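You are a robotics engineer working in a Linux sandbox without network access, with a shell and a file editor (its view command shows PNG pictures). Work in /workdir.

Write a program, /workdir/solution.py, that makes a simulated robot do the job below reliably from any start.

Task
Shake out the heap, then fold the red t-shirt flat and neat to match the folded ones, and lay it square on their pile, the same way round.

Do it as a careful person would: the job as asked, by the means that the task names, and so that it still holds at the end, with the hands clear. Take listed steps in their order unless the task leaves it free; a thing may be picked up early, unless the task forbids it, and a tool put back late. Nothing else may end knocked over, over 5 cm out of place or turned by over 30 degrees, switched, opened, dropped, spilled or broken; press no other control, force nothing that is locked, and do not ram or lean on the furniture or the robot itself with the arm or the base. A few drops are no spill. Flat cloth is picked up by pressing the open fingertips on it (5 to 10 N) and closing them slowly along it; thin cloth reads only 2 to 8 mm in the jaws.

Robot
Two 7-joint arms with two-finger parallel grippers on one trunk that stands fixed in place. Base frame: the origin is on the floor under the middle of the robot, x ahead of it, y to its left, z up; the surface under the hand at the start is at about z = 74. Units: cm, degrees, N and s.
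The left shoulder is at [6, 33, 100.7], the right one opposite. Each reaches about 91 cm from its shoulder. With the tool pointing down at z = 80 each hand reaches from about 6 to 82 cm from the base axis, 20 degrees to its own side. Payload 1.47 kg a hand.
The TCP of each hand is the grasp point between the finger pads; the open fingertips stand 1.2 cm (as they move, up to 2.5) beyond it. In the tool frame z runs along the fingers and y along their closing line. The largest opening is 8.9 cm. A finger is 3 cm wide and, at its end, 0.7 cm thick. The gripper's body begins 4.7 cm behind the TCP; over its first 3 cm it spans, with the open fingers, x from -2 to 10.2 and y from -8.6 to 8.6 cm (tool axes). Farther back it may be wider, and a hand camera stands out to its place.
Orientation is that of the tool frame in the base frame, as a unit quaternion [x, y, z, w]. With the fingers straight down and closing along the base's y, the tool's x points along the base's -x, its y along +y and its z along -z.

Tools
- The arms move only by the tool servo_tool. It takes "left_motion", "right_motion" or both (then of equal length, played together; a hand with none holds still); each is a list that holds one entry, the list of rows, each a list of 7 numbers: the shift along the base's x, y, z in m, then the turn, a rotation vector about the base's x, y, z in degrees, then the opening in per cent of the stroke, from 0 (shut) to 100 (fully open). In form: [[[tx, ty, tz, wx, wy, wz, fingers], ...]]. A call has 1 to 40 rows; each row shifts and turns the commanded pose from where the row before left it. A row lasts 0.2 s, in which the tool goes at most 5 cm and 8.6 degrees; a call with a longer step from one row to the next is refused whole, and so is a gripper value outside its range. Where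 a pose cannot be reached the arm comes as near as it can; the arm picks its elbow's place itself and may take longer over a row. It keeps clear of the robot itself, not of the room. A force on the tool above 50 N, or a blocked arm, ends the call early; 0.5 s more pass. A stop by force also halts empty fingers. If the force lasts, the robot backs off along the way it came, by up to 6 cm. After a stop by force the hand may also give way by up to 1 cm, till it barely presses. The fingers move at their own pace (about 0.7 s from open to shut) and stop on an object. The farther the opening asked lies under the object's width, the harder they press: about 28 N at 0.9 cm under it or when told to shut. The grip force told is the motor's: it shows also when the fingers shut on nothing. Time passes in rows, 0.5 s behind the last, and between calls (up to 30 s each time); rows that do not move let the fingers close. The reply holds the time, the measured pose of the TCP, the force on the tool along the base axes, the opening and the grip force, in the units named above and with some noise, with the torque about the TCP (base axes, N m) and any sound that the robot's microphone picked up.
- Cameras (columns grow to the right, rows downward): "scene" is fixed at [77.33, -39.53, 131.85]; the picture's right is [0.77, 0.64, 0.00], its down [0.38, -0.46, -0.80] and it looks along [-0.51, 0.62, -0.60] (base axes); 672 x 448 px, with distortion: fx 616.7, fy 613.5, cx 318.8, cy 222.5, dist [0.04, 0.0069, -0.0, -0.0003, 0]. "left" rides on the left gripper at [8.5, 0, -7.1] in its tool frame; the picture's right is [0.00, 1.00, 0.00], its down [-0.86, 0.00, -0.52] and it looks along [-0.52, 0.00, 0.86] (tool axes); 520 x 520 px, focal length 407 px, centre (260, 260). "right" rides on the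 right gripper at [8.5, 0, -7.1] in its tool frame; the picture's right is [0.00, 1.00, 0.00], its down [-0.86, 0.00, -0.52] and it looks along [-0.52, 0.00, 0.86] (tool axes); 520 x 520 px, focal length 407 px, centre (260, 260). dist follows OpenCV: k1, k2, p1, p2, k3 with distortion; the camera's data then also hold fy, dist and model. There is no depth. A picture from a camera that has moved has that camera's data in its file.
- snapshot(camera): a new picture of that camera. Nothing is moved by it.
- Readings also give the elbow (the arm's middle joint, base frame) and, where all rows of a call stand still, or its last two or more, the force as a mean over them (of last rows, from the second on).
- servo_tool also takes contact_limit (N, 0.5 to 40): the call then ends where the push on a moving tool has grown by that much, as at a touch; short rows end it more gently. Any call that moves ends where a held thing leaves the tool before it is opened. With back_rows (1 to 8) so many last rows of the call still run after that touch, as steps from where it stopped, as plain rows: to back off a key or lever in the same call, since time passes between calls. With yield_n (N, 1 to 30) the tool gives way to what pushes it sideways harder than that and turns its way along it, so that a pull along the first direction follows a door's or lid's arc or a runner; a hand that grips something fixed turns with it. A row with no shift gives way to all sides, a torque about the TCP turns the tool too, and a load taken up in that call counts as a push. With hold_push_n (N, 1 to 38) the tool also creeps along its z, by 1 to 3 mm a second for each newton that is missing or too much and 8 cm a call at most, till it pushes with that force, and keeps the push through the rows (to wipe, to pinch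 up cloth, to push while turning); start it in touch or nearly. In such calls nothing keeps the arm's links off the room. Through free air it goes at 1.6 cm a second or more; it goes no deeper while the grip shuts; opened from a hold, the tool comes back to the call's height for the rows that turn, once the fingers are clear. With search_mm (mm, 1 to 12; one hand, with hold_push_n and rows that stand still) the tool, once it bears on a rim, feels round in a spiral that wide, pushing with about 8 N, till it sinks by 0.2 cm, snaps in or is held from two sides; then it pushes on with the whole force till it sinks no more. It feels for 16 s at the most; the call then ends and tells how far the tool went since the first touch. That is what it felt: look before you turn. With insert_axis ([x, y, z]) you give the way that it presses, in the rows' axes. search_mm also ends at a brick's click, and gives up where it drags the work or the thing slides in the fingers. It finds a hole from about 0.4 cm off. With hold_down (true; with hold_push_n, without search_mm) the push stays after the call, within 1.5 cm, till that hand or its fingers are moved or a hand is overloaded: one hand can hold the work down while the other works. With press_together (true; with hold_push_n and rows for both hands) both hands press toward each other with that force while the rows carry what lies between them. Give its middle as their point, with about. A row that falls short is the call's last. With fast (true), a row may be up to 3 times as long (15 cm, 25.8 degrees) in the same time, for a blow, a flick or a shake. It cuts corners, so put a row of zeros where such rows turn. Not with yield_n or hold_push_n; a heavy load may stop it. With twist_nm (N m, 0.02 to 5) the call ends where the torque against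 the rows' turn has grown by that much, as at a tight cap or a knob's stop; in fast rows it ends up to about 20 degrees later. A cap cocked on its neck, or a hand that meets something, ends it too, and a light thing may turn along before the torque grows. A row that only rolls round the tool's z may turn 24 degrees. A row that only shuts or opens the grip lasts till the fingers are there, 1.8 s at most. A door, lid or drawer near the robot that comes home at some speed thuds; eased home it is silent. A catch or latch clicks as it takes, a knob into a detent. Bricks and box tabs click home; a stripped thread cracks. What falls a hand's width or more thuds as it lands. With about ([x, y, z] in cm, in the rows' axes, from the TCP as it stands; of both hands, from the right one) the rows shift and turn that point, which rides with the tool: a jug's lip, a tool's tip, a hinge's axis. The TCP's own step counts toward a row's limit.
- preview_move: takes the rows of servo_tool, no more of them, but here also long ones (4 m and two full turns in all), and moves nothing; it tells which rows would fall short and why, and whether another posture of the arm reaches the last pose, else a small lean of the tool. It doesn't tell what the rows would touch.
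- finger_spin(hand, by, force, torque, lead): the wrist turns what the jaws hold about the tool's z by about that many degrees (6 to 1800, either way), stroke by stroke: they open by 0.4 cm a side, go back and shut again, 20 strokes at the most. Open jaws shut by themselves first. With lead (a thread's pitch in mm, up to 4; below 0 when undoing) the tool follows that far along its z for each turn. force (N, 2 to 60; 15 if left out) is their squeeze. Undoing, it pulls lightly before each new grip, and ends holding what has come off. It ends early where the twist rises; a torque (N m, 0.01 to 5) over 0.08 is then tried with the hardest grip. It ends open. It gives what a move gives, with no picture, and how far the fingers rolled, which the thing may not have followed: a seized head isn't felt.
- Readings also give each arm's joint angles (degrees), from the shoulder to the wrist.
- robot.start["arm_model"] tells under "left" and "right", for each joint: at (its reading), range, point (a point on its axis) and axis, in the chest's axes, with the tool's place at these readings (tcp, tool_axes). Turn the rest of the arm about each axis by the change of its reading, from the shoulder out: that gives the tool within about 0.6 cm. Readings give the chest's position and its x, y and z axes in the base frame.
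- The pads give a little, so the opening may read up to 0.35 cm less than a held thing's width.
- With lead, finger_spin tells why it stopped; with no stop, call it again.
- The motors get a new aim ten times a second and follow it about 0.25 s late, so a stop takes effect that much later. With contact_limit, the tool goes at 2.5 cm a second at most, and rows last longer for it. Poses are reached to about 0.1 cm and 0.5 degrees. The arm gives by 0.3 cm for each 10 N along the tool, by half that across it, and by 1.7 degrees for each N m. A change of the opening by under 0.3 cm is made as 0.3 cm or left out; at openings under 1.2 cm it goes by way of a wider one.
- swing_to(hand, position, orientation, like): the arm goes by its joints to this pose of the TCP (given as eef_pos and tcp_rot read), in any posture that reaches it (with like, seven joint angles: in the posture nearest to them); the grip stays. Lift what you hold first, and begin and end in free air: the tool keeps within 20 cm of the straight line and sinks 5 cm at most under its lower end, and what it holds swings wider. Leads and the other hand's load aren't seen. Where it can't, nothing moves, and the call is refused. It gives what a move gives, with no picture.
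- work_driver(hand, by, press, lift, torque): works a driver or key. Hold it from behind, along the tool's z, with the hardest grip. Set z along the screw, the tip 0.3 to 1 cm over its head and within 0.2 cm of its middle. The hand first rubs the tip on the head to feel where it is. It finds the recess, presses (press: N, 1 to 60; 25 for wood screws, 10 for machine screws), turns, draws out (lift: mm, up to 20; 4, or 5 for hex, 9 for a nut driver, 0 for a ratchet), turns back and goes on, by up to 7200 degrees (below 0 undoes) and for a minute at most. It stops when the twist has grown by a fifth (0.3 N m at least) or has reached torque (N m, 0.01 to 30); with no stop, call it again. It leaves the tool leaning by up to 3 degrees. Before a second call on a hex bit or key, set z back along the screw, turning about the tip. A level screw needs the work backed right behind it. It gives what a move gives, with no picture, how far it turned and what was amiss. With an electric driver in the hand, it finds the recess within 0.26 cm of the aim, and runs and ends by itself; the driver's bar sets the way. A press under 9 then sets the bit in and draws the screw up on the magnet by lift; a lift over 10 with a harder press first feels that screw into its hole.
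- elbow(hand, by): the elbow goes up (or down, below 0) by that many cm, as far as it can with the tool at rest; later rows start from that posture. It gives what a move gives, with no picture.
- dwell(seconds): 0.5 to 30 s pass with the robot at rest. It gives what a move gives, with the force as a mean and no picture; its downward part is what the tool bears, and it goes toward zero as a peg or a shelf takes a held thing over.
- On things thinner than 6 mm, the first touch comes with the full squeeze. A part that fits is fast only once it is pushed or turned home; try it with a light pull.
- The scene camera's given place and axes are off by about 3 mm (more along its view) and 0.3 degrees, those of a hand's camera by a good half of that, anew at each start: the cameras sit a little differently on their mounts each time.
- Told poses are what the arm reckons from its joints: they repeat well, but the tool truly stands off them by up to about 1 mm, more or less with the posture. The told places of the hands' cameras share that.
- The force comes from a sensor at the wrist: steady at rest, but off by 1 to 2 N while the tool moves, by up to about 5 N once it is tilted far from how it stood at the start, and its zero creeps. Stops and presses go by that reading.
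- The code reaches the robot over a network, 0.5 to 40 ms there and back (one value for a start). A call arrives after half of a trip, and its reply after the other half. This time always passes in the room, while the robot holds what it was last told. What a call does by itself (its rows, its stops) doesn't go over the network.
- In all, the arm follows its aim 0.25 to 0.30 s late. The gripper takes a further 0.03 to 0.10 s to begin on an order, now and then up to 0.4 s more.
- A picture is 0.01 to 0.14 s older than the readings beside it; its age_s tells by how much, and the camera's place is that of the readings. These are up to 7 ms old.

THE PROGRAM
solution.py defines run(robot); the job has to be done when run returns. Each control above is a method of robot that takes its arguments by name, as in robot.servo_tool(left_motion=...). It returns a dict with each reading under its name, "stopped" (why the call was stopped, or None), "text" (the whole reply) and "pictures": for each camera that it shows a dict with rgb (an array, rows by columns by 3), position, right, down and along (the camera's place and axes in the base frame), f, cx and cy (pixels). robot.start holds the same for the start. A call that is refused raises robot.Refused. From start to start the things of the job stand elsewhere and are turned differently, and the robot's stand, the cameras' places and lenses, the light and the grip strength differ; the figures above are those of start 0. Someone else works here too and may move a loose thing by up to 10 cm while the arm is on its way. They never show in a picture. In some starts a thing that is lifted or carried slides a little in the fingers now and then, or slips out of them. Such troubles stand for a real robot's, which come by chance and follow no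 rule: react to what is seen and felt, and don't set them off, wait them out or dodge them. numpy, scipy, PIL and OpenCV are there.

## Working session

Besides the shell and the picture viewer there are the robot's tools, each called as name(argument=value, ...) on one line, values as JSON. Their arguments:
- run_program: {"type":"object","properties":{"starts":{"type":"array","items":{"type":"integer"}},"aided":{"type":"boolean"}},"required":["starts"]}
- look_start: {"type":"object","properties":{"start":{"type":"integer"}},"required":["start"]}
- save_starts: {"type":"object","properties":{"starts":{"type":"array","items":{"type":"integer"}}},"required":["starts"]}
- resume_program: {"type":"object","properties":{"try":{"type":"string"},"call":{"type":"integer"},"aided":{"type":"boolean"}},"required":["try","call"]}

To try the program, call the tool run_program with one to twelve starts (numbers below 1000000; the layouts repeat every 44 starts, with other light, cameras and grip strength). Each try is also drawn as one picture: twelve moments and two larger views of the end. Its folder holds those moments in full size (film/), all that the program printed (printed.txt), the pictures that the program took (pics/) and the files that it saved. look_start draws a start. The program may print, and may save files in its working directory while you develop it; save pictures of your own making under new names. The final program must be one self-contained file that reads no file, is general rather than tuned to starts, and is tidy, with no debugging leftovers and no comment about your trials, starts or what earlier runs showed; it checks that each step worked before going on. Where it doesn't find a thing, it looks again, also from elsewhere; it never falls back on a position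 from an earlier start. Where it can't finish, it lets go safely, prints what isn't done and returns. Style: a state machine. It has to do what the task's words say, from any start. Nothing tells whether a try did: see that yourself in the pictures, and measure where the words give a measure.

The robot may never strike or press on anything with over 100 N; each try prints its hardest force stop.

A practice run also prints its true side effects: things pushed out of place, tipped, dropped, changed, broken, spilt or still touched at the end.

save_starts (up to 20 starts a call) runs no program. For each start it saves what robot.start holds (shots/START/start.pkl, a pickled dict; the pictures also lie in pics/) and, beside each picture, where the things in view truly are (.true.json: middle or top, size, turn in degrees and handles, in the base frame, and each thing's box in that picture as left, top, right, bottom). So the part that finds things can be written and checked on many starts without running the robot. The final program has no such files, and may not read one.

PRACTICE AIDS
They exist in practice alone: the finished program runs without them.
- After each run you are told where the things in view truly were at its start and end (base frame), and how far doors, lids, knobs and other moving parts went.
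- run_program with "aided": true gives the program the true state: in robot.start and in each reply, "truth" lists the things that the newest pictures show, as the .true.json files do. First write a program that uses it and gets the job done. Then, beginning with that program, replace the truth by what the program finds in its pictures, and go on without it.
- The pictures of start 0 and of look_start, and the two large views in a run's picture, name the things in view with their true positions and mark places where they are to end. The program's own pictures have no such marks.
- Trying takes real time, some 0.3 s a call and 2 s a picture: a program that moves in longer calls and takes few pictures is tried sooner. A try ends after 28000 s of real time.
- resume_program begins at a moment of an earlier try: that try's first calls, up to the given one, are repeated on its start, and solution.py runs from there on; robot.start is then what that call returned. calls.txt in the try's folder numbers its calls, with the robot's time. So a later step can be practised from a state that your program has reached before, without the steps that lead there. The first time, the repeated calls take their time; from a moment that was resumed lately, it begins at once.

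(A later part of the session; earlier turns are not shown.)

run_program(starts=[51,53,54,56,57,58,59,60,61,62,63,64], aided=true)

```text
start 51: the program ran to its end; ended at 300 s after 147 calls; force stops 0; side effects: none; picture: runs/052_start51/film.png
truly, at the start (base frame, cm): red work t-shirt middle [47.3, -8.2, 78.4], its own corners (two of the hem, then the upper outer ends) [[56.7, -7.5, 74.3], [46.3, -10.1, 74.2], [55.4, 4.3, 75.2], [54.2, -14.2, 74.1]], the middle of its top edge [36.4, -5.1, 74.4], 12% lying open; folded red t-shirt middle [51.8, -49.0, 76.9], turned -79.0 degrees; folded red t-shirt middle [53.1, -47.6, 74.9], turned -82.0 degrees
truly, at the end (base frame, cm): red work t-shirt middle [50.5, -50.1, 79.0], its own corners (two of the hem, then the upper outer ends) [[64.7, -44.1, 78.0], [65.4, -53.1, 78.1], [56.8, -45.6, 78.8], [55.0, -55.3, 78.0]], the middle of its top edge [67.4, -46.6, 78.1], 29% lying open
D span 70.6
S [76.9 11. ] print -2.5 slants [-0.3 -2.1] errors [-0.7  0.1 -0.3 -0.2  0.5]
H [62.2 24.4] 0 skew -2.1 length 35.5 sides [-24.9  22.6]
slid 2 [-0.6  0.1] -1
H [62.1 24.5] -1 skew -2.7 length 35.5 sides [-25.3  22.2]
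widths [0.71, 0.88]
near [-17.9 -17.9 -17.6 -17.8] far [15.2 17.1 17.3 15.7] right [-12.9 -15.2 -14.9] left [12.7 13.4 13.3] top 81.3
over 0.0 chest [-1.6  0. ] 0.4
slid 2 [ 0.2 -0.7] -1
near [-18.  -18.  -17.6 -17.5] far [15.2 16.6 17.5 15.6] right [-12.5 -14.6 -14.1] left [13.7 13.9 14.1] top 81.3
over 0.0 chest [-1.6  0.7] 1.4

start 53: the program ran to its end; ended at 331 s after 155 calls; force stops 0; side effects: none; picture: runs/052_start53/film.png
truly, at the start (base frame, cm): red work t-shirt middle [57.3, -13.3, 78.4], its own corners (two of the hem, then the upper outer ends) [[66.7, -12.5, 74.3], [56.3, -15.1, 74.2], [65.4, -0.7, 75.2], [64.2, -19.2, 74.1]], the middle of its top edge [46.4, -10.1, 74.4], 12% lying open
truly, at the end (base frame, cm): red work t-shirt middle [60.1, -50.4, 79.0], its own corners (two of the hem, then the upper outer ends) [[75.5, -47.5, 78.1], [73.5, -55.5, 78.1], [65.5, -47.3, 78.8], [64.6, -57.0, 78.0]], the middle of its top edge [77.8, -50.7, 78.1], 28% lying open
D span 74.7
S [81.7  7.3] print 1.0 slants [-6.4 -8.1] errors [-0.7 -0.9 -0.2 -0.6  0.5]
H [73. 22.] 1 skew -0.4 length 35.6 sides [-23.8  23.7]
slid 2 [-0.4  0.1] -2
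H [73.  22.1] 1 skew -0.4 length 35.6 sides [-23.8  23.7]
widths [0.81, 0.84]
near [-16.8 -16.9 -17.1 -17.1] far [16.9 17.6 17.1 15.4] right [-12.8 -13.9 -13.4] left [13.6 14.8 14.5] top 81.3
over 0.0 chest [-0.8  1.3] -1.3
slid 3 [0.9 0.2] -3
near [-17.8 -17.6 -17.5 -17.9] far [16.  17.2 17.5 15.2] right [-13.1 -14.5 -14. ] left [12.9 13.8 13.8] top 81.3
over 0.0 chest [-1.5  0.8] -0.8

start 54: the program ran to its end; ended at 1225 s after 552 calls; force stops 0; side effects: none; picture: runs/052_start54/film.png
truly, at the start (base frame, cm): red work t-shirt middle [57.3, -3.2, 78.4], its own corners (two of the hem, then the upper outer ends) [[66.7, -2.5, 74.3], [56.3, -5.1, 74.2], [65.4, 9.3, 75.2], [64.2, -9.2, 74.1]], the middle of its top edge [46.4, -0.1, 74.4], 12% lying open; folded red t-shirt middle [60.2, -39.1, 76.9], turned -93.0 degrees; folded red t-shirt middle [61.9, -39.2, 74.9], turned -95.0 degrees
truly, at the end (base frame, cm): red work t-shirt middle [49.1, 19.1, 74.6], its own corners (two of the hem, then the upper outer ends) [[34.1, -23.5, 75.6], [68.2, 6.3, 74.2], [37.2, 53.0, 74.1], [77.3, 8.5, 74.5]], the middle of its top edge [60.9, 42.4, 74.2], 58% lying open
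D span 57.9
D span 61.1
D span 68.4
D span 69.9
D span 64.9
D span 77.2
SETBACK in spread the cloth is out of reach
SETBACK in spread the cloth is out of reach
D span 71.4
SETBACK in spread the cloth is out of reach
SETBACK in spread the cloth is out of reach
D span 61.6
D span 67.8
D span 40.7
D span 40.1
D span 48.5
D span 66.9
D span 69.8
D span 73.7
SETBACK in spread the cloth is out of reach
NOT DONE the shirt is not folded and stacked; stopped at spread

start 56: the program ran to its end; ended at 311 s after 154 calls; force stops 0; side effects: none; picture: runs/052_start56/film.png
truly, at the start (base frame, cm): red work t-shirt middle [45.7, -3.7, 78.4], its own corners (two of the hem, then the upper outer ends) [[36.3, -4.5, 74.3], [46.7, -1.9, 74.2], [37.6, -16.3, 75.2], [38.8, 2.2, 74.1]], the middle of its top edge [56.6, -6.9, 74.4], 12% lying open
truly, at the end (base frame, cm): red work t-shirt middle [55.8, -47.0, 79.0], its own corners (two of the hem, then the upper outer ends) [[71.0, -46.7, 78.1], [69.0, -54.1, 78.0], [61.4, -45.6, 79.2], [58.0, -53.7, 78.0]], the middle of its top edge [73.3, -49.5, 78.1], 29% lying open
D span 67.6
S [77.1 12.6] print 2.1 slants [-4.9 -3.6] errors [-0.  -0.4  0.2 -0.8  0.4]
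H [62.  23.5] 3 skew -0.4 length 35.2 sides [-22.8  24.3]
slid 2 [-0.5  0.4] 5
H [62.  23.4] 3 skew -0.5 length 35.2 sides [-22.8  24.3]
widths [0.76, 0.72]
near [-18.5 -18.6 -18.2 -17.8] far [15.2 16.6 16.8 15. ] right [-13.2 -13.9 -13.3] left [13.7 14.5 14.3] top 81.3
over 0.0 chest [-2.1  1.5] 1.3
slid 3 [0.8 1.2] 2
near [-17.9 -18.1 -17.8 -17.4] far [16.  17.  17.4 15.5] right [-13.2 -14.2 -13.7] left [13.3 14.2 13.9] top 81.3
over 0.0 chest [-1.6  1. ] 0.6

start 57: the program ran to its end; ended at 303 s after 145 calls; force stops 0; side effects: none; picture: runs/052_start57/film.png
truly, at the start (base frame, cm): red work t-shirt middle [45.7, -3.7, 78.4], its own corners (two of the hem, then the upper outer ends) [[36.3, -4.5, 74.3], [46.7, -1.9, 74.2], [37.6, -16.2, 75.2], [38.8, 2.2, 74.1]], the middle of its top edge [56.6, -6.9, 74.4], 12% lying open; folded red t-shirt middle [49.9, -47.9, 76.9], turned -99.0 degrees; folded red t-shirt middle [51.4, -47.9, 74.9], turned -101.0 degrees
truly, at the end (base frame, cm): red work t-shirt middle [49.9, -48.7, 79.0], its own corners (two of the hem, then the upper outer ends) [[65.3, -45.3, 78.1], [63.3, -54.3, 78.1], [57.2, -46.2, 78.8], [53.1, -53.9, 78.0]], the middle of its top edge [67.3, -51.4, 78.2], 29% lying open
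D span 68.5
S [77.6 12.1] print -1.6 slants [-0.9 -0.8] errors [-0.4  0.2  0.  -0.1  0.1]
H [62.5 24.9] -1 skew -2.6 length 35.6 sides [-25.7  22.6]
slid 2 [-0.1 -0. ] 1
H [62.4 24.9] -1 skew -2.5 length 35.5 sides [-25.5  22.5]
widths [0.68, 0.76]
near [-17.6 -17.6 -17.3 -17.4] far [15.3 17.1 17.3 15.9] right [-13.  -14.8 -14.8] left [12.8 14.  14.2] top 81.2
over 0.0 chest [-1.3 -0. ] 0.4
slid 2 [ 1.5 -1. ] 1
near [-17.7 -17.7 -17.6 -17.7] far [14.9 17.  17.2 15.7] right [-12.9 -14.5 -14.5] left [13.6 14.2 14.2] top 81.2
over 0.0 chest [-1.4 -0. ] 0.1

start 58: the program ran to its end; ended at 328 s after 154 calls; force stops 0; side effects: none; picture: runs/052_start58/film.png
truly, at the start (base frame, cm): red work t-shirt middle [57.3, -8.3, 78.4], its own corners (two of the hem, then the upper outer ends) [[66.7, -7.5, 74.3], [56.3, -10.1, 74.2], [65.4, 4.3, 75.2], [64.2, -14.2, 74.1]], the middle of its top edge [46.4, -5.1, 74.4], 12% lying open
truly, at the end (base frame, cm): red work t-shirt middle [54.3, -56.1, 79.0], its own corners (two of the hem, then the upper outer ends) [[68.1, -54.8, 78.1], [66.7, -60.5, 78.1], [60.2, -55.2, 79.6], [58.3, -62.2, 78.0]], the middle of its top edge [72.8, -55.2, 78.1], 29% lying open
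D span 70.6
S [82.6 12.7] print -1.5 slants [-3.2 -1.8] errors [-0.6 -0.1  0.2 -0.3  0.4]
H [73.3 22.6] -2 skew -1.7 length 35.9 sides [-24.4  23.4]
slid 2 [-0.5  0.4] -1
H [73.2 22.7] -1 skew -1.2 length 36.0 sides [-24.   23.7]
widths [0.68, 0.83]
near [-18.5 -18.4 -18.5 -17.9] far [15.8 16.6 17.3 15.4] right [-12.8 -14.  -13.3] left [14.2 14.5 14.3] top 81.6
over 0.0 chest [-1.8  1. ] -0.5
slid 3 [1.1 0.2] -1
near [-17.9 -18.2 -18.2 -17.8] far [15.9 17.  17.8 15.7] right [-12.9 -14.4 -13.6] left [13.6 13.8 13.9] top 81.6
over 0.0 chest [-1.7  0.6] -0.5

start 59: the program ran to its end; ended at 382 s after 178 calls; force stops 0; side effects: none; picture: runs/052_start59/film.png
truly, at the start (base frame, cm): red work t-shirt middle [47.4, -13.2, 78.4], its own corners (two of the hem, then the upper outer ends) [[56.7, -12.5, 74.3], [46.3, -15.1, 74.2], [55.4, -0.7, 75.2], [54.2, -19.2, 74.1]], the middle of its top edge [36.4, -10.1, 74.4], 12% lying open
truly, at the end (base frame, cm): red work t-shirt middle [55.8, -50.8, 79.0], its own corners (two of the hem, then the upper outer ends) [[67.4, -47.0, 78.0], [72.9, -52.8, 78.1], [60.5, -48.2, 79.8], [61.0, -54.3, 78.0]], the middle of its top edge [72.2, -45.0, 78.4], 30% lying open
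D span 73.9
S [76.6  8.2] print 2.5 slants [-11.4  -4.7] errors [-0.5 -1.   1.  -1.   0.5]
S [77.9  9.5] print 2.2 slants [-4.9 -4.2] errors [-0.  -0.4  0.1 -0.2  0.5]
H [62.2 22.1] 1 skew 0.1 length 35.7 sides [-24.1  24.4]
slid 3 [-0.1  0.2] -1
H [62.2 22.1] 1 skew 0.1 length 35.8 sides [-23.8  24.5]
widths [0.67, 0.84]
near [-17.7 -18.1 -17.8 -17.2] far [15.6 16.8 16.9 15.3] right [-12.7 -14.6 -14.2] left [13.6 14.7 14.4] top 81.3
over 0.0 chest [-1.8  0.4] -0.1
slid 3 [0.5 0.6] 1
near [-17.5 -18.  -17.8 -17.3] far [15.7 17.  17.  15.8] right [-12.9 -14.9 -14.7] left [13.1 14.2 13.9] top 81.3
over 0.0 chest [-1.7 -0.2] -0.7

start 60: the program ran to its end; ended at 317 s after 149 calls; force stops 0; side effects: none; picture: runs/052_start60/film.png
truly, at the start (base frame, cm): red work t-shirt middle [50.7, -3.7, 78.4], its own corners (two of the hem, then the upper outer ends) [[41.3, -4.5, 74.3], [51.7, -1.9, 74.2], [42.6, -16.2, 75.2], [43.8, 2.2, 74.1]], the middle of its top edge [61.6, -6.9, 74.4], 12% lying open
truly, at the end (base frame, cm): red work t-shirt middle [58.5, -57.9, 79.0], its own corners (two of the hem, then the upper outer ends) [[72.5, -48.4, 78.1], [71.3, -59.4, 78.1], [63.5, -52.7, 79.0], [63.1, -61.1, 78.0]], the middle of its top edge [75.9, -54.7, 78.2], 29% lying open
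D span 66.1
S [82.2 12.8] print 2.1 slants [-4.  -3.9] errors [ 0.  -0.3  0.  -0.3  0.4]
H [67.2 24.3] 0 skew -2.2 length 35.8 sides [-25.3  23.2]
slid 2 [-0.5  0.1] 3
H [67.4 24.2] 0 skew -2.0 length 35.9 sides [-25.2  23.5]
widths [0.71, 0.76]
near [-16.8 -16.8 -17.3 -17.4] far [15.8 17.7 17.8 15.8] right [-12.7 -14.2 -14. ] left [13.  14.3 14.3] top 81.3
over 0.0 chest [-1. -0.] -0.7
slid 2 [ 0.8 -0.3] 2
near [-17.5 -17.5 -17.7 -17.7] far [15.2 17.  17.3 15.6] right [-12.9 -14.3 -14. ] left [13.1 14.2 14.4] top 81.3
swing refused left [ 46.8  31.  133. ]
over 0.0 chest [-1.5  0.1] 0.4
swing refused left [ 46.8  31.  133. ]

start 61: the program ran to its end; ended at 318 s after 156 calls; force stops 0; side effects: none; picture: runs/052_start61/film.png
truly, at the start (base frame, cm): red work t-shirt middle [52.4, -13.2, 78.4], its own corners (two of the hem, then the upper outer ends) [[61.7, -12.5, 74.3], [51.3, -15.1, 74.2], [60.4, -0.7, 75.2], [59.2, -19.2, 74.1]], the middle of its top edge [41.4, -10.1, 74.4], 12% lying open
truly, at the end (base frame, cm): red work t-shirt middle [58.7, -52.8, 79.0], its own corners (two of the hem, then the upper outer ends) [[75.2, -48.9, 78.1], [71.9, -58.9, 78.1], [65.4, -50.0, 78.5], [61.9, -57.2, 78.0]], the middle of its top edge [76.0, -54.4, 78.2], 28% lying open
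D span 72.8
S [82.9  8. ] print -0.3 slants [-3.3 -3.5] errors [-0.5 -0.2 -0.  -0.1  0.6]
H [67.  23.4] 1 skew -1.2 length 35.7 sides [-24.9  23.6]
slid 2 [ 0.1 -0.1] 0
H [67.1 23.4] 0 skew -1.6 length 35.8 sides [-25.2  23.3]
widths [0.75, 0.81]
near [-17.2 -17.  -17.5 -17.2] far [15.6 17.1 17.3 15.4] right [-12.7 -13.8 -14.2] left [13.3 14.5 14.4] top 81.1
over 0.0 chest [-1.3  0.2] -0.8
slid 3 [0.6 0.6] -3
near [-17.6 -17.4 -17.5 -17.4] far [15.2 16.8 17.5 15.3] right [-13.  -14.3 -14.4] left [12.6 13.9 14.2] top 81.1
swing refused left [ 46.5  26.  133. ]
over 0.0 chest [-1.6 -0. ] 0.2
swing refused left [ 46.5  26.  133. ]

start 62: the program ran to its end; ended at 339 s after 154 calls; force stops 0; side effects: none; picture: runs/052_start62/film.png
truly, at the start (base frame, cm): red work t-shirt middle [50.7, -3.7, 78.4], its own corners (two of the hem, then the upper outer ends) [[41.3, -4.5, 74.3], [51.7, -1.9, 74.2], [42.6, -16.2, 75.2], [43.8, 2.2, 74.1]], the middle of its top edge [61.6, -6.9, 74.4], 12% lying open
truly, at the end (base frame, cm): red work t-shirt middle [60.7, -52.1, 78.9], its own corners (two of the hem, then the upper outer ends) [[75.2, -46.4, 78.1], [74.7, -55.8, 78.1], [65.7, -48.0, 78.7], [66.1, -57.2, 78.0]], the middle of its top edge [78.1, -49.0, 78.3], 29% lying open
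D span 69.4
S [81.5 13.1] print 0.3 slants [-4.6 -3. ] errors [-0.4 -0.3  0.2 -0.1  0.5]
H [67.3 22.7] 1 skew -0.5 length 35.5 sides [-24.3  24.2]
slid 2 [-0.5  0.6] 5
H [67.2 22.6] 2 skew 0.1 length 35.6 sides [-24.1  24.5]
widths [0.81, 0.76]
near [-17.3 -17.2 -17.2 -17.3] far [16.  17.6 17.9 15.8] right [-13.4 -14.9 -14.1] left [13.8 14.  13.7] top 80.8
over 0.0 chest [-1.   0.3] 0.1
slid 3 [1.7 1. ] 5
near [-17.6 -17.5 -17.6 -17.5] far [15.6 17.3 17.6 15.5] right [-13.6 -14.8 -13.9] left [13.8 14.  13.8] top 80.8
over 0.0 chest [-1.3  0.4] 0.3

start 63: the program ran to its end; ended at 346 s after 161 calls; force stops 0; side effects: none; picture: runs/052_start63/film.png
truly, at the start (base frame, cm): red work t-shirt middle [47.4, -13.2, 78.4], its own corners (two of the hem, then the upper outer ends) [[56.7, -12.5, 74.3], [46.3, -15.1, 74.2], [55.4, -0.7, 75.2], [54.2, -19.2, 74.1]], the middle of its top edge [36.4, -10.1, 74.4], 12% lying open; folded red t-shirt middle [57.8, -50.7, 76.9], turned -94.0 degrees; folded red t-shirt middle [59.5, -50.8, 74.9], turned -96.0 degrees
truly, at the end (base frame, cm): red work t-shirt middle [57.7, -50.8, 79.0], its own corners (two of the hem, then the upper outer ends) [[73.2, -44.7, 78.1], [71.5, -54.3, 78.1], [62.3, -47.3, 78.4], [62.9, -55.2, 78.0]], the middle of its top edge [75.4, -50.7, 78.1], 29% lying open
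D span 70.7
S [77.   7.3] print 0.1 slants [-1.6 -2.7] errors [-0.2 -0.  -0.1 -0.1  0.2]
H [62.9 24.1] 2 skew -0.9 length 35.8 sides [-24.8  23.2]
slid 3 [-0.3  0.6] 0
H [62.9 24.1] 2 skew -1.0 length 35.9 sides [-24.8  23.2]
widths [0.8, 0.72]
near [-17.7 -17.8 -18.  -17.7] far [15.6 17.3 17.1 15.8] right [-13.  -14.6 -14. ] left [13.6 14.5 14.6] top 81.1
over 0.0 chest [-1.7 -0.3] -1.4
slid 3 [ 1.4 -0.1] 6
near [-17.6 -17.8 -17.7 -17.6] far [15.4 17.3 17.  15.9] right [-13.  -14.6 -14. ] left [13.5 14.2 14.6] top 81.1
over 0.0 chest [-1.7 -0.2] -0.6

start 64: the program ran to its end; ended at 315 s after 153 calls; force stops 0; side effects: none; picture: runs/052_start64/film.png
truly, at the start (base frame, cm): red work t-shirt middle [47.4, -13.2, 78.4], its own corners (two of the hem, then the upper outer ends) [[56.7, -12.5, 74.3], [46.3, -15.1, 74.2], [55.4, -0.7, 75.2], [54.2, -19.2, 74.1]], the middle of its top edge [36.4, -10.1, 74.4], 12% lying open
truly, at the end (base frame, cm): red work t-shirt middle [49.0, -55.0, 79.0], its own corners (two of the hem, then the upper outer ends) [[62.2, -47.1, 78.1], [63.2, -54.5, 78.0], [54.4, -50.5, 78.4], [54.2, -59.4, 78.0]], the middle of its top edge [65.6, -49.7, 78.1], 28% lying open
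D span 71.2
S [77.3  7.6] print -1.4 slants [-3.5 -3.2] errors [-0.7 -0.2  0.   0.1  0.2]
H [62.1 23.6] 1 skew -1.6 length 35.7 sides [-25.   23.5]
slid 2 [-0.6  0.1] -1
H [62.1 23.6] 0 skew -1.5 length 35.7 sides [-25.   23.5]
widths [0.76, 1.04]
near [-17.1 -17.3 -17.4 -17.3] far [16.1 17.6 17.8 16.3] right [-13.  -14.6 -14.4] left [12.9 13.8 13.6] top 81.4
over 0.0 chest [-1.   0.1] 0.2
slid 3 [ 1.2 -0. ] 0
near [-17.6 -17.6 -17.8 -17.6] far [15.6 17.5 17.7 15.9] right [-12.9 -14.3 -13.9] left [13.6 14.2 14. ] top 81.4
over 0.0 chest [-1.4  0.5] 0.5
```

```bash
cd /workdir; FLOW=1 python3 tmp/sheet.py 052 diag 215 1500 54; grep -E "^(table|fit|collar|STATE|SETBACK|D span|==)" runs/052_start54/log.txt | cut -c1-200 | grep -vE "^== (heap|tail)" | head -90
```

```text
STATE survey
table {'near': 35.0, 'far': 94.25, 'left': 57.5}
== pile H [[66.7, -2.5, 74.3], [56.3, -5.1, 74.2]] S [[65.4, 9.3, 75.2], [64.2, -9.2, 74.1]] N [46.4, -0.1, 74.4] open 0.12 top 88.4
STATE shake_out
fit [66.9  1.6] 7 56
D span 57.9
STATE spread
fit [69.2 -3.1] -26 102
== diag H [[55.7, -19.3, 75.2], [70.1, 17.1, 74.1]] S [[39.0, 46.9, 76.1], [35.2, -12.1, 75.3]] N [46.0, 17.6, 75.7] open 0.5 top 81.2
STATE shake_out
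fit [69.1 -3.2] -26 102
D span 61.1
STATE spread
fit [53.  33.3] 45 122
collar [53.1 33.5] 45 share 0.88 print 0.0
== diag H [[34.5, -13.6, 74.4], [67.3, 12.2, 74.2]] S [[31.7, 44.4, 62.5], [67.0, -2.4, 74.4]] N [52.7, 32.9, 74.8] open 0.4 top 80.0
STATE fold_half
fit [51.2 39.8] 95 103
== flat H [[35.8, -9.2, 74.5], [76.9, -4.3, 74.2]] S [[70.0, 44.2, 74.1], [34.3, 33.4, 68.9]] N [66.0, 37.9, 74.8] open 0.59 top 78.7
STATE spread
fit [51.4 39.8] 95 103
== diag H [[35.8, -9.2, 74.5], [76.9, -4.3, 74.2]] S [[70.0, 44.2, 74.1], [34.3, 33.4, 68.9]] N [66.0, 37.9, 74.8] open 0.59 top 78.7
STATE shake_out
fit [51.3 39.8] 95 104
D span 68.4
STATE spread
fit [58.3 -7.5] -58 94
== diag H [[70.3, 2.4, 74.2], [37.7, -18.4, 74.6]] S [[68.5, 20.2, 74.3], [52.4, 48.8, 74.1]] N [45.7, 47.9, 76.2] open 0.54 top 79.2
STATE shake_out
fit [57.6 -7.8] -60 94
D span 69.9
STATE spread
fit [54.2 51. ] 69 76
== diag H [[66.8, 10.5, 74.3], [39.5, -17.5, 74.2]] S [[57.8, 25.9, 74.9], [37.6, 53.0, 74.1]] N [52.0, 46.3, 74.2] open 0.39 top 79.0
STATE shake_out
fit [50.1 52.4] 74 79
D span 64.9
STATE spread
fit [63.7 53.3] 89 69
== diag H [[56.0, 22.9, 74.6], [38.8, -16.7, 74.3]] S [[62.7, 19.8, 74.1], [60.4, 50.3, 74.1]] N [43.7, 47.9, 75.4] open 0.36 top 79.8
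STATE shake_out
fit [63.6 53.2] 89 69
D span 77.2
STATE spread
fit [65.6 39.7] 43 190
collar [66.2 39.2] 44 share 1.0 print 0.0
== diag H [[36.8, -23.8, 74.4], [64.3, 11.5, 75.6]] S [[37.6, 51.8, 75.6], [78.4, 3.5, 74.6]] N [65.5, 38.3, 74.2] open 0.63 top 78.0
SETBACK in spread the cloth is out of reach
STATE spread
fit [65.6 39.7] 43 188
collar [66.3 39.1] 44 share 1.0 print 0.0
== diag H [[36.8, -23.8, 74.4], [64.3, 11.5, 75.6]] S [[37.6, 51.8, 75.6], [78.4, 3.5, 74.6]] N [65.5, 38.3, 74.2] open 0.63 top 78.0
SETBACK in spread the cloth is out of reach
STATE spread
fit [65.6 39.7] 43 188
collar [66.3 39.1] 44 share 1.0 print 0.0
== diag H [[36.8, -23.8, 74.4], [64.3, 11.5, 75.6]] S [[37.6, 51.8, 75.6], [78.4, 3.5, 74.6]] N [65.5, 38.3, 74.2] open 0.63 top 78.0
STATE shake_out
fit [65.4 39.8] 43 187
collar [66.3 39.1] 44 share 1.0 print 0.0
D span 71.4
STATE spread
fit [64.4 39.9] 44 170
collar [65.2 38.8] 44 share 1.0 print 5.125
== diag H [[65.2, 9.0, 74.8], [37.4, -18.3, 74.2]] S [[78.5, 3.6, 74.1], [36.6, 53.5, 75.1]] N [63.0, 37.6, 74.2] open 0.57 top 79.0
SETBACK in spread the cloth is out of reach
STATE spread
fit [64.3 39.8] 44 171
collar [65.  38.8] 44 share 1.0 print 5.25
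== diag H [[65.2, 9.0, 74.8], [37.4, -18.3, 74.2]] S [[78.5, 3.6, 74.1], [36.6, 53.5, 75.1]] N [63.0, 37.6, 74.2] open 0.57 top 79.0
SETBACK in spread the cloth is out of reach
STATE spread
fit [64.4 39.8] 44 171
collar [65.1 38.8] 44 share 1.0 print 5.25
== diag H [[65.2, 9.0, 74.8], [37.4, -18.3, 74.2]] S [[78.5, 3.6, 74.1], [36.6, 53.5, 75.1]] N [63.0, 37.6, 74.2] open 0.57 top 79.0
STATE shake_out
fit [64.3 39.9] 44 169
collar [65.1 38.8] 44 share 1.0 print 5.125
D span 61.6
STATE spread
fit [61.3 -6. ] -86 98
== diag H [[57.0, 41.3, 74.1], [67.0, -5.5, 75.3]] S [[38.7, -13.6, 74.6], [34.4, 51.7, 74.4]] N [46.6, 21.7, 74.6] open 0.56 top 77.8
STATE shake_out
fit [61.1 -6. ] -86 98
D span 67.8
STATE spread
fit [64.3 32.8] 34 175
collar [64.8 32.5] 32 share 1.0 print 0.0
== diag H [[70.0, 11.3, 75.3], [36.7, -13.8, 74.2]] S [[71.0, -4.7, 74.7], [35.1, 52.7, 74.2]] N [62.9, 31.9, 74.2] open 0.53 top 78.9
STATE fold_half
```

View /workdir/tmp/m.png

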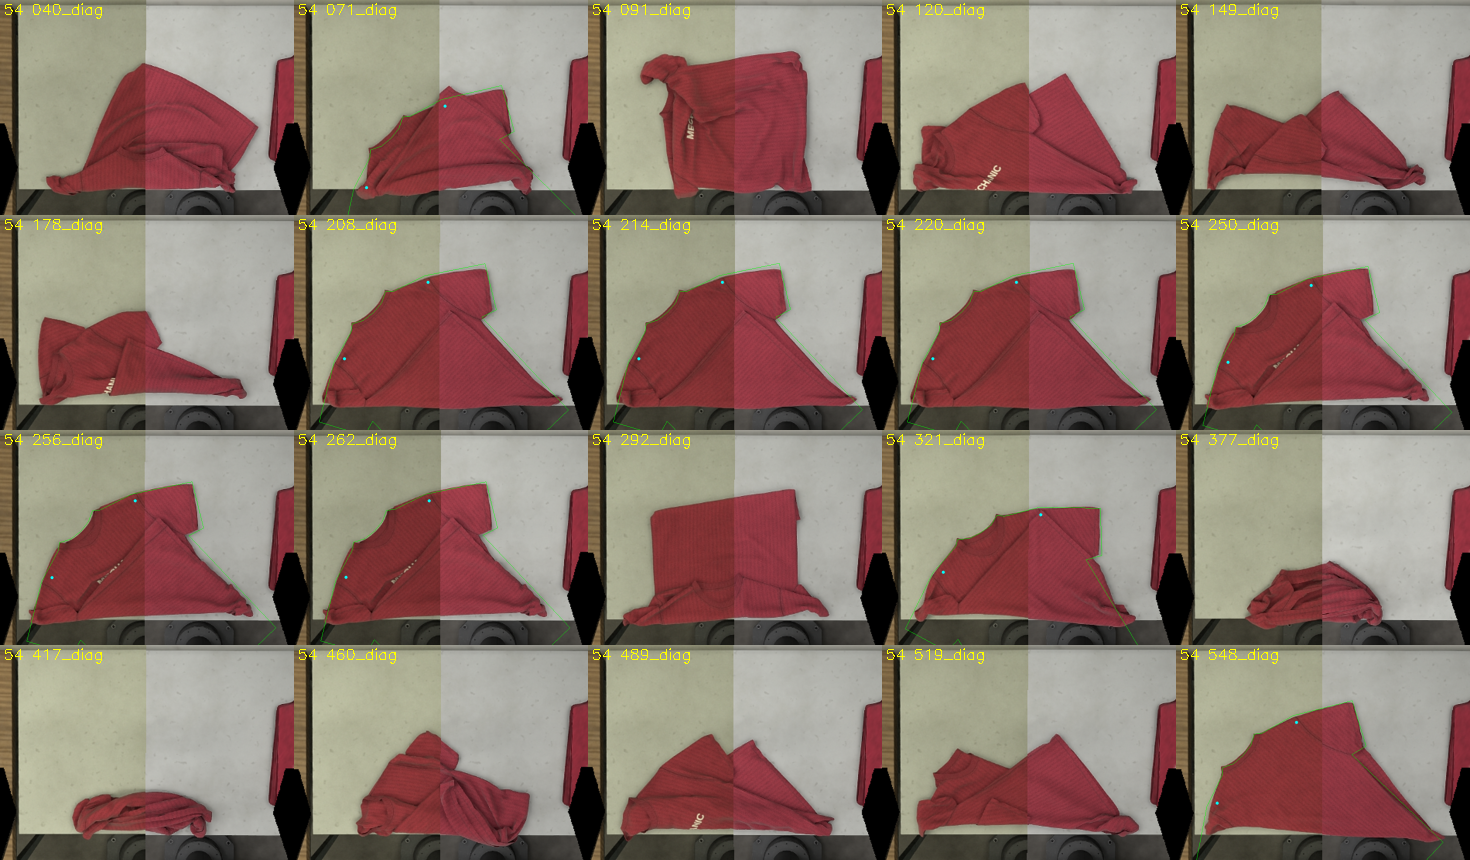

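```bash
cd /workdir && FLOW=1 python3 tmp/sheet.py 052 heap,tail 170 1400 54; grep -E "^(  stance|STATE shake|D span|== (heap|tail))" runs/052_start54/log.txt | cut -c1-170 | grep -v STATE | head -80
```

```text
== heap H [[66.7, -2.5, 74.3], [56.3, -5.1, 74.2]] S [[65.4, 9.3, 75.2], [64.2, -9.2, 74.1]] N [46.4, -0.1, 74.4] open 0.12 top 88.4
  stance left [63.  9.] 52 0
== tail H [[43.9, 32.7, 74.2], [43.9, 47.1, 76.8]] S [[51.4, 54.6, 118.0], [48.3, 34.2, 76.1]] N [53.4, 56.3, 89.3] open 0.13 top 120.6
== tail H [[44.1, 35.9, 74.3], [40.7, 25.1, 78.9]] S [[51.3, 54.6, 101.8], [48.0, 16.1, 74.7]] N [51.4, 45.1, 76.7] open 0.23 top 104.5
  stance right [48.8 18.2] 96 0
D span 57.9
== heap H [[55.7, -19.3, 75.2], [70.1, 17.1, 74.1]] S [[39.0, 46.9, 76.1], [35.2, -12.1, 75.3]] N [46.0, 17.6, 75.7] open 0.5 top 81.2
  stance left [36.7 45.5] 84 0
== tail H [[52.5, 29.3, 74.2], [46.4, 49.9, 74.2]] S [[51.4, 54.4, 119.6], [42.4, 40.5, 74.1]] N [47.7, 49.2, 92.7] open 0.14 top 121.4
  stance right [51.5 31.4] 89 40
D span 61.1
  stance left [35.6 39.9] -45 0
  stance right [61.9 14.6] -15 20
== heap H [[35.8, -9.2, 74.5], [76.9, -4.3, 74.2]] S [[70.0, 44.2, 74.1], [34.3, 33.4, 68.9]] N [66.0, 37.9, 74.8] open 0.59 top 78.7
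  stance right [77.  -1.8] -27 50
== tail H [[55.7, -25.0, 78.8], [51.5, -32.1, 113.6]] S [[49.6, -17.2, 77.5], [48.2, -11.8, 74.1]] N [48.6, -11.6, 75.2] open 0.16 top 118.9
  stance left [43.9 -2.7] -51 0
D span 68.4
== heap H [[70.3, 2.4, 74.2], [37.7, -18.4, 74.6]] S [[68.5, 20.2, 74.3], [52.4, 48.8, 74.1]] N [45.7, 47.9, 76.2] open 0.54 top 79.2
  stance right [ 37.4 -16.3] 87 0
== tail H [[49.2, -26.5, 78.2], [48.2, -33.6, 117.4]] S [[56.3, -24.7, 76.4], [56.0, -2.5, 74.1]] N [42.7, -4.6, 75.1] open 0.17 top 120.4
  stance left [54.8 -2.3] -109 0
D span 69.9
== heap H [[66.8, 10.5, 74.3], [39.5, -17.5, 74.2]] S [[57.8, 25.9, 74.9], [37.6, 53.0, 74.1]] N [52.0, 46.3, 74.2] open 0.39 top 79.0
  stance right [ 38.4 -14.5] 62 0
== tail H [[54.2, -34.5, 78.5], [47.8, -34.7, 117.8]] S [[43.0, -19.7, 77.3], [44.9, -5.5, 74.1]] N [54.7, -11.4, 74.2] open 0.17 top 122.2
  stance left [58.5 -6.3] -110 0
D span 64.9
== heap H [[56.0, 22.9, 74.6], [38.8, -16.7, 74.3]] S [[62.7, 19.8, 74.1], [60.4, 50.3, 74.1]] N [43.7, 47.9, 75.4] open 0.36 top 79.8
  stance left [62.8 17.7] -28 0
== tail H [[52.3, 23.6, 74.9], [53.1, 50.4, 74.1]] S [[49.4, 56.0, 117.3], [40.9, 33.0, 74.1]] N [49.5, 57.9, 83.2] open 0.16 top 119.9
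  stance right [51.3 26.2] 106 30
D span 77.2
== heap H [[36.8, -23.8, 74.4], [64.3, 11.5, 75.6]] S [[37.6, 51.8, 75.6], [78.4, 3.5, 74.6]] N [65.5, 38.3, 74.2] open 0.63 top 78.0
  stance left [76.3  3.3] -37 20
== tail H [[59.2, 49.5, 74.2], [54.5, 18.9, 74.2]] S [[49.7, 40.1, 74.1], [51.4, 55.0, 117.5]] N [46.5, 50.7, 85.0] open 0.2 top 119.7
  stance right [52.9 19.9] 121 20
D span 71.4
== heap H [[65.2, 9.0, 74.8], [37.4, -18.3, 74.2]] S [[78.5, 3.6, 74.1], [36.6, 53.5, 75.1]] N [63.0, 37.6, 74.2] open 0.57 top 79.0
  stance left [37.8 51.3] 98 0
== tail H [[50.2, 52.6, 74.2], [55.9, 34.0, 74.5]] S [[50.0, 28.4, 74.2], [52.8, 54.1, 118.2]] N [54.8, 53.6, 90.9] open 0.15 top 120.5
  stance right [48.2 28.9] 91 20
D span 61.6
== heap H [[57.0, 41.3, 74.1], [67.0, -5.5, 75.3]] S [[38.7, -13.6, 74.6], [34.4, 51.7, 74.4]] N [46.6, 21.7, 74.6] open 0.56 top 77.8
  stance right [74.7 -1.5] -26 30
== tail H [[54.1, -24.9, 77.8], [50.8, -35.6, 114.4]] S [[49.7, -34.4, 78.0], [48.4, -0.5, 75.2]] N [48.0, -24.5, 77.5] open 0.13 top 119.3
  stance left [46.3 -2.4] -81 0
D span 67.8
  stance left [50.3 43.6] -58 0
  stance right [68.8 12.1] 82 40
== heap H [[77.0, -1.9, 75.6], [34.1, -4.4, 71.5]] S [[70.0, -3.0, 74.1], [65.6, 42.9, 74.2]] N [79.4, 20.1, 74.2] open 0.45 top 79.0
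  stance left [73.4 -5.1] -50 30
== tail H [[51.2, 57.9, 100.6], [47.2, 36.2, 79.5]] S [[47.3, 57.5, 99.8], [44.0, 37.9, 74.1]] N [52.0, 55.4, 78.4] open 0.13 top 104.2
== tail H [[51.4, 58.0, 86.8], [46.5, 23.9, 79.8]] S [[47.3, 57.6, 85.4], [41.8, 29.6, 74.1]] N [51.4, 43.3, 75.2] open 0.19 top 90.1
  stance right [44.7 25.6] 72 10
D span 40.7
== heap H [[35.3, 41.5, 75.4], [40.2, -3.5, 79.5]] S [[36.2, 35.3, 75.5], [35.1, -2.0, 74.6]] N [51.1, 20.8, 74.6] open 0.19 top 81.0
  stance right [37.5 -0.7] 66 0
== tail H [[50.3, -13.2, 75.1], [49.8, -34.4, 101.3]] S [[57.2, -18.3, 74.1], [48.2, -34.7, 100.0]] N [56.0, -33.2, 80.1] open 0.1 top 105.6
== tail H [[50.3, 2.9, 78.3], [49.8, -34.3, 87.2]] S [[57.3, -6.0, 74.1], [48.2, -34.5, 86.0]] N [54.5, -18.7, 74.2] open 0.15 top 91.7
  stance left [51.1 -0.6] -74 0
D span 40.1
== heap H [[33.2, 35.2, 75.5], [42.6, -5.3, 76.3]] S [[44.1, 37.1, 74.1], [36.3, -1.5, 74.1]] N [45.8, 20.3, 74.2] open 0.15 top 82.4
  stance right [46.  12.3] -2 0
== tail H [[35.8, -21.1, 82.4], [49.4, -40.5, 87.9]] S [[49.3, -15.4, 76.0], [41.7, -9.9, 74.9]] N [48.8, -13.1, 75.2] open 0.13 top 104.4
== tail H [[40.3, -13.1, 82.1], [48.4, -35.0, 78.0]] S [[49.6, -3.0, 79.1], [42.3, -1.3, 74.1]] N [48.2, 2.5, 77.7] open 0.19 top 90.6
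  stance left [43.   2.3] -83 0
D span 48.5
== heap H [[52.0, 10.6, 78.4], [43.9, -8.6, 74.1]] S [[67.2, 22.6, 74.4], [40.3, 37.6, 74.7]] N [40.6, 41.7, 75.8] open 0.36 top 80.0
  stance left [37.3 40.5] -52 0
== tail H [[53.4, 48.6, 74.2], [48.4, 29.6, 75.8]] S [[53.2, 55.3, 85.1], [53.8, 53.8, 117.0]] N [51.7, 55.1, 118.4] open 0.12 top 123.1
  stance right [47.5 32.4] 89 30
D span 66.9
== heap H [[65.3, 9.7, 75.3], [37.5, -15.8, 74.4]] S [[66.3, 26.3, 74.6], [41.9, 48.3, 75.8]] N [40.5, 51.9, 77.2] open 0.4 top 79.5
  stance right [ 37.1 -12.6] 57 0
== tail H [[47.6, -38.2, 83.5], [47.8, -34.1, 118.3]] S [[56.8, -22.3, 74.1], [53.1, -4.5, 74.1]] N [44.4, -16.9, 74.2] open 0.16 top 121.8
  stance left [51.  -1.9] -89 0
D span 69.8
== heap H [[66.7, 5.8, 75.0], [37.3, -20.1, 74.6]] S [[44.6, 29.7, 76.1], [41.6, 49.9, 74.5]] N [59.4, 41.6, 74.5] open 0.41 top 78.8
  stance right [64.5  6.9] -4 10
```

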